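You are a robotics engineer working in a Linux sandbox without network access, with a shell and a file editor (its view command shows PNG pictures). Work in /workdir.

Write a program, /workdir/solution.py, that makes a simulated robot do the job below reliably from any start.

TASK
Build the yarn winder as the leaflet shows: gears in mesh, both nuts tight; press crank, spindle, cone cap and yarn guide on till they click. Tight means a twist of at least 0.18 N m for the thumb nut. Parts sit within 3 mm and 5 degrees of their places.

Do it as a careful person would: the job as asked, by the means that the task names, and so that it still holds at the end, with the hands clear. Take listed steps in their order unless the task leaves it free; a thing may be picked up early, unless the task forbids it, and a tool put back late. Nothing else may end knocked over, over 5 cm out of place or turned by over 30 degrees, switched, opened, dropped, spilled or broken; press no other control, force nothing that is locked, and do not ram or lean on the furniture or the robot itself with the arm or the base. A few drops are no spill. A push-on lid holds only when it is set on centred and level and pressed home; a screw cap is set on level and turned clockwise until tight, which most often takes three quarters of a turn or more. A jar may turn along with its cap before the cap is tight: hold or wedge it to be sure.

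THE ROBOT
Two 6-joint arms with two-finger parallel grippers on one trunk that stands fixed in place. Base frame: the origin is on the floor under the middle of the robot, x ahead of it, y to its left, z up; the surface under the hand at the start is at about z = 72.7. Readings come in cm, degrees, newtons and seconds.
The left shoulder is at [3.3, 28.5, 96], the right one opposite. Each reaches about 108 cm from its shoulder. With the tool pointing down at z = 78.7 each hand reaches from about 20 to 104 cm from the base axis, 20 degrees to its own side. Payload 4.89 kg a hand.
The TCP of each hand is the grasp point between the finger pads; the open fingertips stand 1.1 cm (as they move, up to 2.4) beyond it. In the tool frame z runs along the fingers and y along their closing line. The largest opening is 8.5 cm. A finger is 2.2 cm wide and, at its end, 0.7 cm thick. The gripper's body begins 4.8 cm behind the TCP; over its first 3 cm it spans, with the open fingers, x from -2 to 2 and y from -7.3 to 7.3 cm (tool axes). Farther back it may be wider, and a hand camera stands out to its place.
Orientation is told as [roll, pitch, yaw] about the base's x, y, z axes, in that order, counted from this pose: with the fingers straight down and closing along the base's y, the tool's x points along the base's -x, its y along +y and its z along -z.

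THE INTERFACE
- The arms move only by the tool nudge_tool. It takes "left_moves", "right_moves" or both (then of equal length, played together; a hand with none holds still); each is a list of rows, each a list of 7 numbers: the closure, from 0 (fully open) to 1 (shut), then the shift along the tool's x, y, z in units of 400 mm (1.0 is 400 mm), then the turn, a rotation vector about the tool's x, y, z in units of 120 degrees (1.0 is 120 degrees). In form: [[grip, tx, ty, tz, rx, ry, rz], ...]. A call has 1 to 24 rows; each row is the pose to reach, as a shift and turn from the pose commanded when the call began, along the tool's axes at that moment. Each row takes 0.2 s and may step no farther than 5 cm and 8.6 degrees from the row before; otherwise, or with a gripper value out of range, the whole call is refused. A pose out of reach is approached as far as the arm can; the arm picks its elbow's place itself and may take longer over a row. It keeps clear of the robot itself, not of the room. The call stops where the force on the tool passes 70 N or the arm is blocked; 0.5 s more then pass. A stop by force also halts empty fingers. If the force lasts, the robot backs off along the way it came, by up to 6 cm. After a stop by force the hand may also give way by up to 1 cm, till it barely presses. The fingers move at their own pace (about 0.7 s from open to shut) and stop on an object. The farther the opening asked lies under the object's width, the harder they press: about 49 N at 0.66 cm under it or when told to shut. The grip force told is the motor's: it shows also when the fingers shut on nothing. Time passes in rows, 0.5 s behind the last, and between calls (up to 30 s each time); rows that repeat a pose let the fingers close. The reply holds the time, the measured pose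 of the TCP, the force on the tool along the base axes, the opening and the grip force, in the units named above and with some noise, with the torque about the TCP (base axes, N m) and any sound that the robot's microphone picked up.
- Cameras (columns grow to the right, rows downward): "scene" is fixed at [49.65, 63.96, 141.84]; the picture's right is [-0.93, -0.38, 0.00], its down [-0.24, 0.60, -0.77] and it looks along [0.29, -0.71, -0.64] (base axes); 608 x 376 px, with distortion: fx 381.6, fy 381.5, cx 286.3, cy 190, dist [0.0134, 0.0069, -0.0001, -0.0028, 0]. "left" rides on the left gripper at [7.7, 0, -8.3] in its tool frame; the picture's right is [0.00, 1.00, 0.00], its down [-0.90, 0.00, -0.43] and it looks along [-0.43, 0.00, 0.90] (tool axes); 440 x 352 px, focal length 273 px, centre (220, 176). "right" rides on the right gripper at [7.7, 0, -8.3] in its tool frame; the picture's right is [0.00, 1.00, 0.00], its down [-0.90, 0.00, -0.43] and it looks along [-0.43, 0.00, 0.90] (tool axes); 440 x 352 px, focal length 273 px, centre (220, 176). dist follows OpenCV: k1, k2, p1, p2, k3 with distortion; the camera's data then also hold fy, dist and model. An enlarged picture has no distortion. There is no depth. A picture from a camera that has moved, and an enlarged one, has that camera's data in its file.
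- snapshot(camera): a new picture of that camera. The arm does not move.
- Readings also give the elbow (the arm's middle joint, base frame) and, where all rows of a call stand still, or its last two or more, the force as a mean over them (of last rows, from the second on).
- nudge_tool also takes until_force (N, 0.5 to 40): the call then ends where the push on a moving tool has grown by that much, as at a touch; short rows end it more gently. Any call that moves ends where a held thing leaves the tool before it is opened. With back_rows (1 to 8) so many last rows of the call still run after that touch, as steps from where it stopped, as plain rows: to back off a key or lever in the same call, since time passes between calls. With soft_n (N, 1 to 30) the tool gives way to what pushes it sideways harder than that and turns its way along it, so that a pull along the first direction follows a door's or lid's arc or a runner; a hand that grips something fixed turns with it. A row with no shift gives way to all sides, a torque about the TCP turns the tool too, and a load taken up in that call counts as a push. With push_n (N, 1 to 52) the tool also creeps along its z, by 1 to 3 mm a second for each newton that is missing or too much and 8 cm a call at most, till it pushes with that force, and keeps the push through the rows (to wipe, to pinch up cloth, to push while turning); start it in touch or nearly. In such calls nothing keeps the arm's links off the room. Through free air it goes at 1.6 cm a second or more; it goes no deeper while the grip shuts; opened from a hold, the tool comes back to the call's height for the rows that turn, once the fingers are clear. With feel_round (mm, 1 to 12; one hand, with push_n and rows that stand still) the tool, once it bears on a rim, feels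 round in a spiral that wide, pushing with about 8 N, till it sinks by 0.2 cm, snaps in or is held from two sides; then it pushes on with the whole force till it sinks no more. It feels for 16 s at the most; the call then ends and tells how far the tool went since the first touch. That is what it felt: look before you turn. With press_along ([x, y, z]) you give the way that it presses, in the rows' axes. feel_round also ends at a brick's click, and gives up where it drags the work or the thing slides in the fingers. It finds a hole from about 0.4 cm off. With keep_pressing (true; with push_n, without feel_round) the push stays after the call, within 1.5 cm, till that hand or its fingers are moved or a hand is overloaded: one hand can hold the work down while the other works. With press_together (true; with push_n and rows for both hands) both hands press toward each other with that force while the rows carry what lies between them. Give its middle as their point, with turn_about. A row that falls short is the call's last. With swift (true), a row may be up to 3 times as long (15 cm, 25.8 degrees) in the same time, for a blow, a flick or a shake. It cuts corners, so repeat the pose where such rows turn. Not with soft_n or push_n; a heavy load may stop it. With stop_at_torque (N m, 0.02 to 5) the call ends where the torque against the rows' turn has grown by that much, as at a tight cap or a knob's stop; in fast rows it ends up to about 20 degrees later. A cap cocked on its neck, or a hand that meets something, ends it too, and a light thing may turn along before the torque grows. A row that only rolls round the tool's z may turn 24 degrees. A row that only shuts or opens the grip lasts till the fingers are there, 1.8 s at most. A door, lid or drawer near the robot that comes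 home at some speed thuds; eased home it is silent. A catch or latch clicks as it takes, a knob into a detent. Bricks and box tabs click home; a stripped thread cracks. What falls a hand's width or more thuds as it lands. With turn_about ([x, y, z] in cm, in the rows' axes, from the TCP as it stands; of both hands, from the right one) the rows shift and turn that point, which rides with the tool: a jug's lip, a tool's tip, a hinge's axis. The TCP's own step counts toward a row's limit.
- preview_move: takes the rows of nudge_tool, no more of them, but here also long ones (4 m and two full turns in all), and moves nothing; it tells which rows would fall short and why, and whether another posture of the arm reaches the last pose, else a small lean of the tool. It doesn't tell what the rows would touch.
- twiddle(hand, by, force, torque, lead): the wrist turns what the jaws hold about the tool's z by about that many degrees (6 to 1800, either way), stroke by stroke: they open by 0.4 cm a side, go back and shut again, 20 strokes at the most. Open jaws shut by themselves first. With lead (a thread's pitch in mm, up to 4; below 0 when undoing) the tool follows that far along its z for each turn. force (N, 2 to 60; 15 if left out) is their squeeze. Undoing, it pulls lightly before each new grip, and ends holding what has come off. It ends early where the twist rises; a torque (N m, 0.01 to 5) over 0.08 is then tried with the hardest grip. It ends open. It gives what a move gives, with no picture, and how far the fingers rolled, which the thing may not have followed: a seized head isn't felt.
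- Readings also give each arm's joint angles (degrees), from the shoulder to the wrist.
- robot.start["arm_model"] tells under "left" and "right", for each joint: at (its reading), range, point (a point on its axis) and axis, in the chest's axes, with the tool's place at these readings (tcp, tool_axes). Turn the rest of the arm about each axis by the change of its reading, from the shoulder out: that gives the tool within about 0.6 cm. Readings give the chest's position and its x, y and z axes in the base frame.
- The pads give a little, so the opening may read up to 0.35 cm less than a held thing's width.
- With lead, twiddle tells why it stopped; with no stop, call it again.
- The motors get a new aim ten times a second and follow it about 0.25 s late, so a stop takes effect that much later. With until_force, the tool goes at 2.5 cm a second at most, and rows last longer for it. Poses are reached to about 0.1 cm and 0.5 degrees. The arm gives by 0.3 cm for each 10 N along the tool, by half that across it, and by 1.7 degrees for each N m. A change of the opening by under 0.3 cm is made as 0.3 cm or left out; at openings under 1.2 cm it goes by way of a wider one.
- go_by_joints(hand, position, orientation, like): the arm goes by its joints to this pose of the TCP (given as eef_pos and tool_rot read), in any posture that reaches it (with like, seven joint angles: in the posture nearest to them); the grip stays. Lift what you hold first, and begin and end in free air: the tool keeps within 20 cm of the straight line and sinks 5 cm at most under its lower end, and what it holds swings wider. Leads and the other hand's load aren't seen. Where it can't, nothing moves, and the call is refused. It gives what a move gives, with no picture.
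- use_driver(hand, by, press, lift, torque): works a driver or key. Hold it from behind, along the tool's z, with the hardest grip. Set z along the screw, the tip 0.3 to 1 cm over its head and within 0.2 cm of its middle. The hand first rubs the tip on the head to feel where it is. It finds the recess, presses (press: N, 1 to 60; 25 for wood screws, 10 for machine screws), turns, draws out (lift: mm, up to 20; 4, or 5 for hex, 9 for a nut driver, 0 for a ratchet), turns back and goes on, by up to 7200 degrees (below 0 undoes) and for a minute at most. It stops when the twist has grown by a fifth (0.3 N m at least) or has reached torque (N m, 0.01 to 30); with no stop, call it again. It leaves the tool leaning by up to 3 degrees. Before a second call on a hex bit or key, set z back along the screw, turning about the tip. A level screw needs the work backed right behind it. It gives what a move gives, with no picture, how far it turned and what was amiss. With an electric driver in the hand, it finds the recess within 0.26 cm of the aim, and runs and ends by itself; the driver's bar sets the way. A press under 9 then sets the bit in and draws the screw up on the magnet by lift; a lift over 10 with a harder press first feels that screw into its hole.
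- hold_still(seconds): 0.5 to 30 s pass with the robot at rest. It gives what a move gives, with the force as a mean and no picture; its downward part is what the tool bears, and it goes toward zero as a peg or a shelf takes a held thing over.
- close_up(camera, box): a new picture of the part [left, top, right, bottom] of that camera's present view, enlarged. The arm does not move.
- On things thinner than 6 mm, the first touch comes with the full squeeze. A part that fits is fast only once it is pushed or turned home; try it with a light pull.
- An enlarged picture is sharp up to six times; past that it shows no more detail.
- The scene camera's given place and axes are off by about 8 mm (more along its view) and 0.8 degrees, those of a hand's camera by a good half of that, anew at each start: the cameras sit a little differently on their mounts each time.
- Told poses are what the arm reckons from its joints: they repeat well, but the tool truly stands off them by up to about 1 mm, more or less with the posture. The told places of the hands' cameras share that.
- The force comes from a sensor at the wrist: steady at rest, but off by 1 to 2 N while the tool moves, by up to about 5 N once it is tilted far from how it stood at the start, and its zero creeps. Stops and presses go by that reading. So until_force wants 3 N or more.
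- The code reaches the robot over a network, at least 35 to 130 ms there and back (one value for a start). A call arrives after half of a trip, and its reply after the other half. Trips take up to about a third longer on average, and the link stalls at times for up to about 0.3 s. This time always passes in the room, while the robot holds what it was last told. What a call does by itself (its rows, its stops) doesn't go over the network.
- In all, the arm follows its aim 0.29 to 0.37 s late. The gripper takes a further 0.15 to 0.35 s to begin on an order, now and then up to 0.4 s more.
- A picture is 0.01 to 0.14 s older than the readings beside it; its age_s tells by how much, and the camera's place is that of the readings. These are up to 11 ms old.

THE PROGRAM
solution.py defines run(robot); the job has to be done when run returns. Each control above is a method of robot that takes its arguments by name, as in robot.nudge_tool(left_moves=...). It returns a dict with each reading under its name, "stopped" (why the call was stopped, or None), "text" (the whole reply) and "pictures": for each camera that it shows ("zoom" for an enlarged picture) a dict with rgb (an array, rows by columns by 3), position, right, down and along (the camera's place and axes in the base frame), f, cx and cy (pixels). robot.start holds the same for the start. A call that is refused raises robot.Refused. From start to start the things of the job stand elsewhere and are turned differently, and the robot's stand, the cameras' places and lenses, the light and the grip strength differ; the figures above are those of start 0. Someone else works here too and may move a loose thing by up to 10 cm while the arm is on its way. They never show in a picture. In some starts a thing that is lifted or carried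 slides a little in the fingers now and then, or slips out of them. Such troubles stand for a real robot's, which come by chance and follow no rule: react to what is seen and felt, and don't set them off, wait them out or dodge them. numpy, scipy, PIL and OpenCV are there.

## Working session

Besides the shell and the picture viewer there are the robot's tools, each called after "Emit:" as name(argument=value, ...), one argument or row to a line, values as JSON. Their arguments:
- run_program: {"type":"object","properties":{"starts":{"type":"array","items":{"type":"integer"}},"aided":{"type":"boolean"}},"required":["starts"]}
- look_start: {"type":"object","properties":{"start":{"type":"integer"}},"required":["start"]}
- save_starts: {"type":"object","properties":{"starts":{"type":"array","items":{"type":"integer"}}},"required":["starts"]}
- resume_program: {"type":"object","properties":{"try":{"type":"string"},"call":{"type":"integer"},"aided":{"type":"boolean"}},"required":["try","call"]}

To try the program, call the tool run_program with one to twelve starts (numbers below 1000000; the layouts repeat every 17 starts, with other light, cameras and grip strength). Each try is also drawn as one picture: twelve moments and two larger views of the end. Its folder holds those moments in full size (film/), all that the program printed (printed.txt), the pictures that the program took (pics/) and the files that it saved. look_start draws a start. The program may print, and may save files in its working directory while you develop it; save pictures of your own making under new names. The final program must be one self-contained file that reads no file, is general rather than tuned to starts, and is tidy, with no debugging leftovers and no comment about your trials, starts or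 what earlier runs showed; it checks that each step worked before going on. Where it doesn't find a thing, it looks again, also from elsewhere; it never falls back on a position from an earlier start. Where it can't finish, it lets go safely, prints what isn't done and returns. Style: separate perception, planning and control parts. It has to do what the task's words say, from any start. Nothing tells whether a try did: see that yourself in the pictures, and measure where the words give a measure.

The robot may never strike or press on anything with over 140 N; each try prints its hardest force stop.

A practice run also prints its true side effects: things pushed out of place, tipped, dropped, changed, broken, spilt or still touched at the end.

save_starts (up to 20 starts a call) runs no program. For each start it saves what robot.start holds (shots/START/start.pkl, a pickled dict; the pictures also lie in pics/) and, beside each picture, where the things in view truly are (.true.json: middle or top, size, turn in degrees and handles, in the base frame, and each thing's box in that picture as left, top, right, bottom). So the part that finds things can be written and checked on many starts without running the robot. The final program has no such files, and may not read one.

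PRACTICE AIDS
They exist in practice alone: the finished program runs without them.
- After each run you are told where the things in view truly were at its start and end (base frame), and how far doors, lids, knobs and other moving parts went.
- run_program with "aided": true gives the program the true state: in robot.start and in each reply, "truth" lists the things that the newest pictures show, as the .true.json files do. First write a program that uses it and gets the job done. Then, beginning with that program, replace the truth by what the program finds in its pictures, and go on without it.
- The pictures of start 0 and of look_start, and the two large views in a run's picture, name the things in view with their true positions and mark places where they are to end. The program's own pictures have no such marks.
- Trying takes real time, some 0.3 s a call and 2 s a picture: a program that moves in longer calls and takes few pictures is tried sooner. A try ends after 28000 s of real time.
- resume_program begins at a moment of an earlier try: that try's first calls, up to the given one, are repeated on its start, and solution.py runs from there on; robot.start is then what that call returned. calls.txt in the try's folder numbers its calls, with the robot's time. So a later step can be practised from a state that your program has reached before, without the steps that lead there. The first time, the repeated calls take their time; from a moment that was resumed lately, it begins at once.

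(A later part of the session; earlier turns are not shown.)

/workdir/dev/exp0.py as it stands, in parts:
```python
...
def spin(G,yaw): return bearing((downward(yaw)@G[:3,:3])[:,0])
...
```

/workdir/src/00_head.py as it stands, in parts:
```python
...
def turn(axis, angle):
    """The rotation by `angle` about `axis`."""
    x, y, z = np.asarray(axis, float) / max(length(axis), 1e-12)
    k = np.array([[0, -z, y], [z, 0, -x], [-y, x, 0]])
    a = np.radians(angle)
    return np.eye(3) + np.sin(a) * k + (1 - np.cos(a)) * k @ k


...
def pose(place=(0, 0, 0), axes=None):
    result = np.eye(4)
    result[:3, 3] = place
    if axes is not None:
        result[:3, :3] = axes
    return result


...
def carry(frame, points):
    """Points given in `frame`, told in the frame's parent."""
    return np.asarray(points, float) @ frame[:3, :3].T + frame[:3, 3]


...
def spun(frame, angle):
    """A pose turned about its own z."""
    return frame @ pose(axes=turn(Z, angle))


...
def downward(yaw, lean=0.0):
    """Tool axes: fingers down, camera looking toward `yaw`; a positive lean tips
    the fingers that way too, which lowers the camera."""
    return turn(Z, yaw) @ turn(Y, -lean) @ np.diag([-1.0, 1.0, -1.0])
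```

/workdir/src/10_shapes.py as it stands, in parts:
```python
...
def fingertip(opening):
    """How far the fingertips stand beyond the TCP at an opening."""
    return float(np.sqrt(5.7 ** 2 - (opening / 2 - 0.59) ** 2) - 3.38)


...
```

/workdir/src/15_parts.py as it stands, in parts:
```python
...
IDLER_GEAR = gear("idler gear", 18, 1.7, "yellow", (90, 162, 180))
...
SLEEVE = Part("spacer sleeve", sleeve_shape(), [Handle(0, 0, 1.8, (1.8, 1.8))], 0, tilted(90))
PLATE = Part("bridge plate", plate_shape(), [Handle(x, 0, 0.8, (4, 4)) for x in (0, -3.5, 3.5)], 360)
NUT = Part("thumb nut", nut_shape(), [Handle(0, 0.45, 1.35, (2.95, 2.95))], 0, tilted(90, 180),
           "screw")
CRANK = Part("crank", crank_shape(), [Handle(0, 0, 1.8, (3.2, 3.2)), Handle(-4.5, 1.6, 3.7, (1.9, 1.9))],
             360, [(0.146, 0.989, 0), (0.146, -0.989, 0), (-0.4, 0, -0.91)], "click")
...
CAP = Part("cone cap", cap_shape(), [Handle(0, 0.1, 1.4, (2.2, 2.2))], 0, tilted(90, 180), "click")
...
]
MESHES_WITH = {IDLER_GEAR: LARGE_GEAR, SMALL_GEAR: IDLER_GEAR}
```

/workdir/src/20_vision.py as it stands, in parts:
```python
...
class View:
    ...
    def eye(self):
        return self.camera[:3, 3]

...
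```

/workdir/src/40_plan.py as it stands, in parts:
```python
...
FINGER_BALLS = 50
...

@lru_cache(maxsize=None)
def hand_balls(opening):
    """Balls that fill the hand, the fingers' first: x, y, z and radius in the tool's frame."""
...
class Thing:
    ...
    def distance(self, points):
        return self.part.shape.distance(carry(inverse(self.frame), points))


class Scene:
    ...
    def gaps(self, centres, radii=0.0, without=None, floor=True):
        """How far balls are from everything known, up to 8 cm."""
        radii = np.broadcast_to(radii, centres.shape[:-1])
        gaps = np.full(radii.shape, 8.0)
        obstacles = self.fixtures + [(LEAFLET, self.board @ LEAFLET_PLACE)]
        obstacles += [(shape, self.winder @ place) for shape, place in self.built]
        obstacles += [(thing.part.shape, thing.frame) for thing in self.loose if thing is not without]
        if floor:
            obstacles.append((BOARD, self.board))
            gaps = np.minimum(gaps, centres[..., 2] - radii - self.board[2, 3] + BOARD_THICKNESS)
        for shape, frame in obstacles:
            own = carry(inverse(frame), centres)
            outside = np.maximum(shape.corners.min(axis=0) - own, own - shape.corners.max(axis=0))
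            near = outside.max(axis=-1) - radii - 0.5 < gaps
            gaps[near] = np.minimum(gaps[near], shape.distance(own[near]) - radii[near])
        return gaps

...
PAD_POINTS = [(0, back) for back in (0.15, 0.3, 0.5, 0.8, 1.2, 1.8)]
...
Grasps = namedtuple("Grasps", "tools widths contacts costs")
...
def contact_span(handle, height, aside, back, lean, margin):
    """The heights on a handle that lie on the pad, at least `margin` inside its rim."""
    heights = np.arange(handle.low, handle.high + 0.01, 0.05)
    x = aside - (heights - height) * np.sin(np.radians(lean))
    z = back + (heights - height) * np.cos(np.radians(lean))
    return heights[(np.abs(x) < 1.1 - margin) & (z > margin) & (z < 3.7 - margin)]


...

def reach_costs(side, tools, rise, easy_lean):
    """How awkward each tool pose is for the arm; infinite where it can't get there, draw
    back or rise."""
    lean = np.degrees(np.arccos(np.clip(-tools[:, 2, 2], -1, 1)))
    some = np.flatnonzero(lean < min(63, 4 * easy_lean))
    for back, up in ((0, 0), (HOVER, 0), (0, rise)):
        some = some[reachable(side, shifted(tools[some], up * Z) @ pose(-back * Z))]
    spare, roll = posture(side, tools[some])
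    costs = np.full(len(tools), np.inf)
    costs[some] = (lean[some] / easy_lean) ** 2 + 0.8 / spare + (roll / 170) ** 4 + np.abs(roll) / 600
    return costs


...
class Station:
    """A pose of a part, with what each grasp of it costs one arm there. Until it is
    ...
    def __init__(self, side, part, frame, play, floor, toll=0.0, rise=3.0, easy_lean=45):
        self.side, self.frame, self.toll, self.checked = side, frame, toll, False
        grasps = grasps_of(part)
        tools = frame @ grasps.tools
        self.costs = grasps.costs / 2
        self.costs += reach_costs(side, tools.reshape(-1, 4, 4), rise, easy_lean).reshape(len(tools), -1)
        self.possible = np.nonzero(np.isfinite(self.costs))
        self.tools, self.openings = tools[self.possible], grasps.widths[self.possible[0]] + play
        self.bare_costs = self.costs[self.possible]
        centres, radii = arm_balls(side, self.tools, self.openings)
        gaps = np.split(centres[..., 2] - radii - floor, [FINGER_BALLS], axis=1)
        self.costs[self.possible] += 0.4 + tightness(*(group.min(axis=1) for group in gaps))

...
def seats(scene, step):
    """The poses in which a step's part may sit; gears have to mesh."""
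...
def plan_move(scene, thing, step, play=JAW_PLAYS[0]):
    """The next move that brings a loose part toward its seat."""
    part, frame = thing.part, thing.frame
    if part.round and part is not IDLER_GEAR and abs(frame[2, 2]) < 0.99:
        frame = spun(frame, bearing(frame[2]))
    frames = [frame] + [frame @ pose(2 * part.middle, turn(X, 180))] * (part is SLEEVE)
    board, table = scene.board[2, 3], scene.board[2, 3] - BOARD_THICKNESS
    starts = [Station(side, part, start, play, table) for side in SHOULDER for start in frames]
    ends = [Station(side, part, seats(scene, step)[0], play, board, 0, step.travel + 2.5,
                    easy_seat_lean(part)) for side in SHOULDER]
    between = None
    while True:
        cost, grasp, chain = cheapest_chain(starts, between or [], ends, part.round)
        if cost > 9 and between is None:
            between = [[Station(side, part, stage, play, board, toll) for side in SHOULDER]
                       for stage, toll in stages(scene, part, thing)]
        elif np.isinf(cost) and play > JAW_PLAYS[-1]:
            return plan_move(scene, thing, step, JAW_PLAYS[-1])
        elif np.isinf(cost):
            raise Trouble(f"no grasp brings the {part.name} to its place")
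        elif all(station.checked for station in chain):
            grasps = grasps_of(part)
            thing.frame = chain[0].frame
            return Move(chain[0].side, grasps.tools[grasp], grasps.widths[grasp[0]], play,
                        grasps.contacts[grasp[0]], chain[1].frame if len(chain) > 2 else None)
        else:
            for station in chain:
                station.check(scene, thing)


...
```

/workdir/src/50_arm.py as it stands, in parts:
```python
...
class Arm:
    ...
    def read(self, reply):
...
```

View /tmp/m.png

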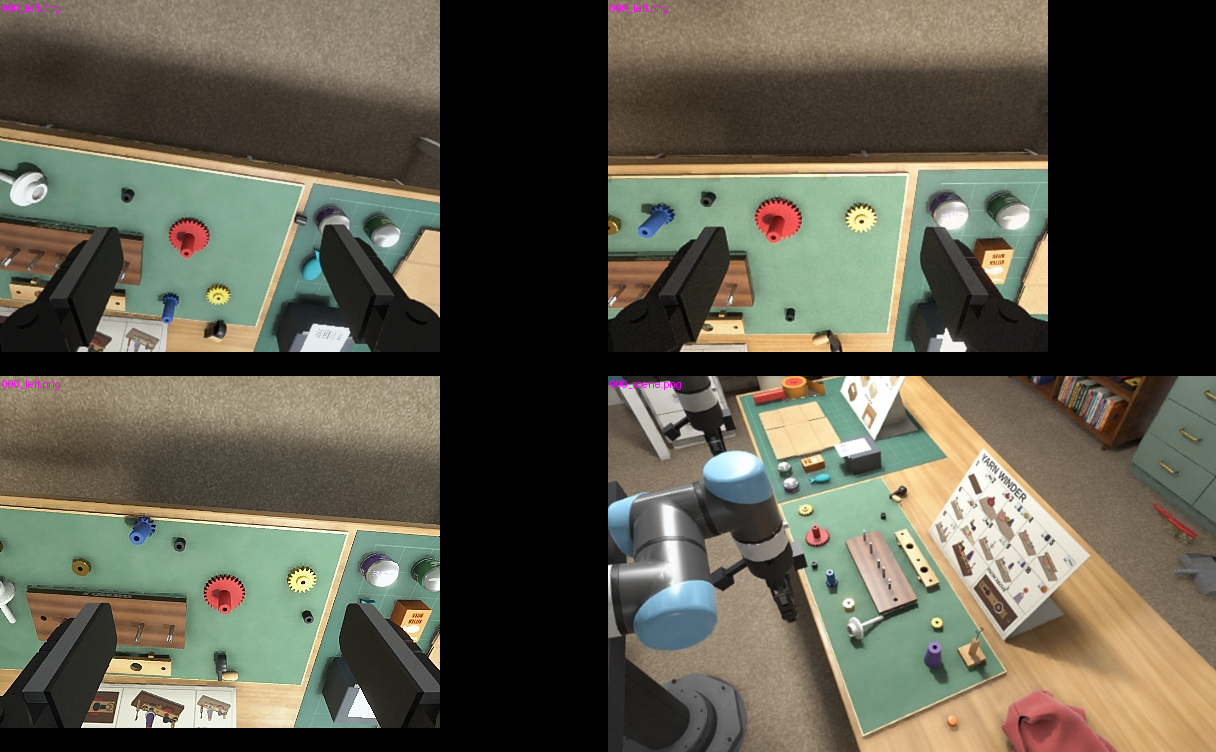

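```bash
cd /workdir && python - <<'E'
s=open('src/40_plan.py').read()
a=s.index('@lru_cache(maxsize=None)\ndef grasps_of');b=s.index('def reach_costs(')
s=s[:a]+'''def grasps_across(handle, skews):
    """Grasps that close across a handle: pad point, tool axes, width, height and cost."""
    heights = np.linspace(handle.low, handle.high, 6 if handle.high - handle.low > 4 else 5)[1:-1]
    taken = set()
    for (aside, back), height, lean, skew in itertools.product(
            PAD_POINTS, heights, range(-165, 181, 15), skews):
        firm = contact_span(handle, height, aside, back, lean, 0.22)
        tips = pose(height * Z, turn(X, skew) @ downward(0, lean)) @ pose([-aside, 0, back])
        spacing = 0.1 + 0.1 * (handle.high - handle.low) * (lean != 0)
        kind = (lean, skew, *(tips[:3, 3] / spacing).round())
        if len(firm) >= 6 and not (aside and lean % 180 == 0) and kind not in taken:
            taken.add(kind)
            width = np.interp(contact_span(handle, height, aside, back, lean, 0),
                              (handle.low, handle.high), handle.widths).max()
            cost = 16 / (len(firm) + 2) + 0.1 * (abs(handle.x) + handle.high - firm.mean())
            yield tips, width, [handle.x, 0, firm.mean()], cost + (skew / 8) ** 2 + 2 * bool(skew)


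def grasps_by_faces(thickness):
    """Grasps that close on the two flat ends of a short part."""
    axes = np.column_stack([X, Z, -Y])
    for aside, back in itertools.product((-0.5, 0, 0.5), (-0.3, 0.3)):
        tips = pose(thickness / 2 * Z, axes) @ pose([-aside, 0, back])
        yield tips, thickness, [0, 0, thickness / 2], 1.5 + abs(aside) - back


@lru_cache(maxsize=None)
def grasps_of(part):
    """The ways to hold a part, in its own frame: a row for each, a column for each spin."""
    spins = np.array([spun(np.eye(4), spin) for spin in range(0, 360, 180 if part is PLATE else 20)])
    skews = (0, -8, 8, -16, 16, -24, 24) if part is PLATE else (0,)
    ways = [way for handle in part.handles for way in grasps_across(handle, skews)]
    ways += grasps_by_faces(THICKNESS[part]) if part in THICKNESS else []
    rows = []
    for tips, width, contact, cost in ways:
        tools = pose(contact[0] * X) @ spins @ tips @ pose(-fingertip(width) * Z)
        balls = hand_balls(round(width + 0.6, 1))
        gaps = part.shape.distance([carry(tool, balls[:, :3]) for tool in tools]) - balls[:, 3]
        fits = (gaps.min(axis=1) > 0.17) & (gaps[:, FINGER_BALLS:].min(axis=1) > 0.27)
        if fits.any():
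            rows.append((tools, width, contact, np.where(fits, cost, np.inf)))
    return Grasps(*map(np.array, zip(*rows)))


'''+s[b:]
s=s.replace('"""Grasps that close across a handle: pad point, tool axes, width, height and cost."""','"""Grasps that close across a handle: the fingertips\' pose, width, contact and cost."""')
s=s.replace('''    ends = [Station(side, part, seats(scene, step)[0], play, board, 0, step.travel + 2.5,''','''    off_axis = np.where((grasps.contacts[:, :1] != 0) & (part.fixing == "click"), np.inf, 0)
    ends = [Station(side, part, seats(scene, step)[0], play, board, off_axis, step.travel + 2.5,''')
s=s.replace("            grasps = grasps_of(part)\n            thing.frame","            thing.frame").replace("    part, frame = thing.part, thing.frame\n","    part, frame, grasps = thing.part, thing.frame, grasps_of(thing.part)\n")
open('src/40_plan.py','w').write(s)
s=open('src/15_parts.py').read()
s=s.replace("MESHES_WITH =","THICKNESS = {IDLER_GEAR: 1.7, SLEEVE: 1.8, NUT: 1.4, CRANK: 1.85, CAP: 1.6}\nMESHES_WITH =")
open('src/15_parts.py','w').write(s)
E
export OMP_NUM_THREADS=1 OPENBLAS_NUM_THREADS=1; (python dev/plantest.py 3 6 9 > /tmp/p0 2>&1 & python dev/plantest.py 11 16 0 > /tmp/p1 2>&1; wait); cat /tmp/p0 /tmp/p1; ls runs; cat runs/011*/printed.txt | cut -c1-220 | grep -n -i -E "twid|twist|left the|nut" | head -20
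```

```text
3 [78.775 23.303 74.8  ]
  crank         [-39.  -3.] 94 l 5>11 tip0.93 h10 | l 45>45 tip2.54 h7 | l 0>0 tip0.40 h13 14s
  cone cap      [44. -4.] 174 l 35>60 tip0.68 h6 | l 59>29 tip0.27 h22 6s
6 [78.675 -8.103 73.7  ]
  spacer sleeve [-41. -13.] 80 l 20>59 tip1.20 h6 | r 0>0 tip0.75 h12 4s
  crank         [-32.  19.] 93 l 22>31 tip0.93 h13 | l 30>59 tip2.50 h7 | l 0>0 tip0.40 h13 12s
9 [86.328 -4.398 74.   ]
  bridge plate  [-0. 12.] 0 r 45>45 tip0.41 skew0 x3.5 h13 1s
  crank         [-23.  11.] 89 l 12>11 tip0.93 h14 | l 45>44 tip2.54 h7 | l 14>14 tip0.73 h14 12s
  spindle       [19. -2.] 106 r 1>0 tip5.45 h12 | l 46>59 tip4.92 h9 | r 0>0 tip6.58 h20 3s
11 [69.507 -1.001 73.   ]
  cone cap      [37. 20.] 175 r 27>60 tip0.68 h20 | r 60>29 tip0.27 h22 7s
16 [82.702 -8.501 73.7  ]
  crank         [-27.  19.] 89 l 37>48 tip0.93 h14 | l 30>59 tip2.50 h7 | l 0>0 tip0.40 h13 14s
  spindle       [ 15. -10.] 106 r 1>0 tip5.45 h8 | l 46>59 tip4.92 h9 | r 0>0 tip6.58 h20 4s
0 [76.028 -6.798 73.6  ]
  crank         [-23.  -8.] 90 l 1>1 tip2.65 h5 | l 60>29 tip2.55 h8 | r 0>0 tip0.40 h13 14s
002_start0
003_start7
004_start0
005_start0
006_start7
007_start7
008_start7
009_start7
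010_start7
011_start7
012_start17
012_start18
012_start19
012_start20
012_start21
012_start22
012_start23
012_start24
012_start25
013_start21
014_start18
014_start19
014_start20
014_start23
014_start26
014_start28
014_start33
```

```bash
cd /workdir && grep -h -A8 "^touch" runs/010*/printed.txt runs/011*/printed.txt | cut -c1-200 | head -60; grep -h -i -E "left the|out of the|slip|twist" runs/0{07,08,09,10,11}*/printed.txt | cut -c1-420 | head
```

```text
touch 477.9 [71.97  2.91 82.54] [0.1, 1.6, 88.9] F [-0.3  0.2  0.5] M [-0.04 -0.03 -0.02] op 3.19 40.3 ['stopped in row 8 (left hand): the force on the tool changed by as much']
   left [-0.023  0.011  0.606]
   p [-0.003  0.011  0.586] [-0.4  0.2  3.9] [ 0.02 -0.01 -0.02] [] None
   p [0.017 0.011 0.566] [-1.4  0.7  7.7] [ 0.06  0.02 -0.02] [] None
   p [0.027 0.011 0.556] [-2.7  1.2 12.2] [ 0.06  0.08 -0.02] [] None
   p [0.057 0.011 0.536] [-3.9  1.7 15.8] [ 0.07  0.08 -0.03] [] None
   p [0.047 0.021 0.526] [-3.4  1.  19.2] [ 0.05  0.07 -0.03] [] None
   p [0.057 0.011 0.516] [-5.7  2.5 21.8] [ 0.06  0.1  -0.03] [] None
   p [0.057 0.011 0.506] [-5.2  1.6 25.2] [-0.03  0.05 -0.03] [] None
--
touch 522.3 [71.43 -6.74 87.35] [-0.3, 0.5, -0.1] F [-0.4  0.6  1.2] M [-0.09 -0.09  0.03] op 0.99 36.4 ['stopped in row 8 (right hand): the force on the tool changed by as muc']
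   left [0.019 0.038 0.65 ]
   p [0.029 0.048 0.64 ] [-0.8  0.4  4.5] [-0.11 -0.04  0.02] [] None
   p [0.049 0.048 0.63 ] [-1.4 -0.1  8.8] [-0.11  0.01  0.02] [] None
   p [0.049 0.068 0.63 ] [-1.2 -1.2 12.8] [-0.16  0.    0.02] [] None
   p [0.059 0.088 0.64 ] [-2.8 -0.7 17. ] [-0.21  0.07  0.02] [] None
   p [0.059 0.048 0.53 ] [-4.6 -2.  19.2] [-0.14  0.07  0.03] ['heard: snap'] None
   p [0.049 0.048 0.53 ] [-3.4 -3.  23.1] [-0.14  0.04  0.03] [] None
   p [0.049 0.058 0.53 ] [-4.1 -3.6 26.9] [-0.13  0.04  0.03] [] None
--
touch 603.7 [71.36 -6.74 91.72] [-0.8, 1.8, 0.3] F [-0.4  0.7  1.5] M [-0.11 -0.12  0.03] op 2.12 38.9 ['stopped in row 11 (right hand): the force on the tool changed by as mu']
   left [ 0.05   0.051 -0.156]
   p [ 0.07   0.001 -0.166] [0.1 0.8 4.5] [-0.1  -0.13  0.04] [] None
   p [ 0.11   0.021 -0.186] [0.9 0.9 8.1] [-0.14 -0.1   0.03] [] None
   p [ 0.19   0.021 -0.196] [ 0.2  0.3 11.8] [-0.1  -0.13  0.02] [] None
   p [ 0.17   0.021 -0.206] [ 0.4  0.3 13.6] [-0.11 -0.16  0.02] [] None
   p [ 0.17   0.021 -0.216] [ 0.2 -0.1 17.7] [-0.07 -0.11  0.03] [] None
   p [ 0.2    0.021 -0.336] [ 0.5 -0.5 19.6] [-0.07 -0.19  0.02] ['heard: snap'] None
['stopped', 'text', 'time_s', 'chest position', 'chest axes', 'heard', 'truth', 'pictures']
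--
touch 645.6 [ 71.11 -15.28  82.42] [0.1, -27.8, 90.4] F [0.3 0.8 0.8] M [-0.15  0.02  0.06] op 1.8 41.8 ['stopped in row 6 (right hand): the force on the tool changed by as muc']
   left [0.079 0.003 1.009]
   p [ 0.069 -0.007  1.009] [-0.8  0.7  5. ] [-0.13  0.08  0.06] [] None
   p [ 0.079 -0.017  0.999] [-1.8  0.9  9.7] [-0.1   0.14  0.07] [] None
   p [ 0.079 -0.037  0.999] [-2.8  0.6 13.7] [0.02 0.21 0.08] [] None
   p [ 0.079 -0.007  1.009] [-3.9 -1.8 18.2] [-0.16  0.21  0.06] [] None
   p [ 0.089 -0.077  1.029] [-5.   0.3 22.9] [-0.01  0.29  0.08] [] None
   p [ 0.089 -0.047  1.029] [-5.7 -1.5 27. ] [-0.1   0.34  0.09] [] None
   p [ 0.109 -0.047  1.009] [-6.2 -0.6 31. ] [-0.11  0.37  0.1 ] [] None
tw 428.7 [72.29  8.27 81.  ] [-0.2, -0.1, -96.1] F [-0.5 -0.4  0. ] M [ 0.04 -0.05 -0.02] op 4.35 0.1 ['fingers rolled: 0.0', 'strokes: 2', 'stopped: the twist at the wrist rose to the torque asked for']
{'stopped': 'the twist at the wrist rose to the torque asked for', 'time_s': 428.7, 'fingers rolled': 0.0, 'strokes': 2, 'pictures': {}}
```

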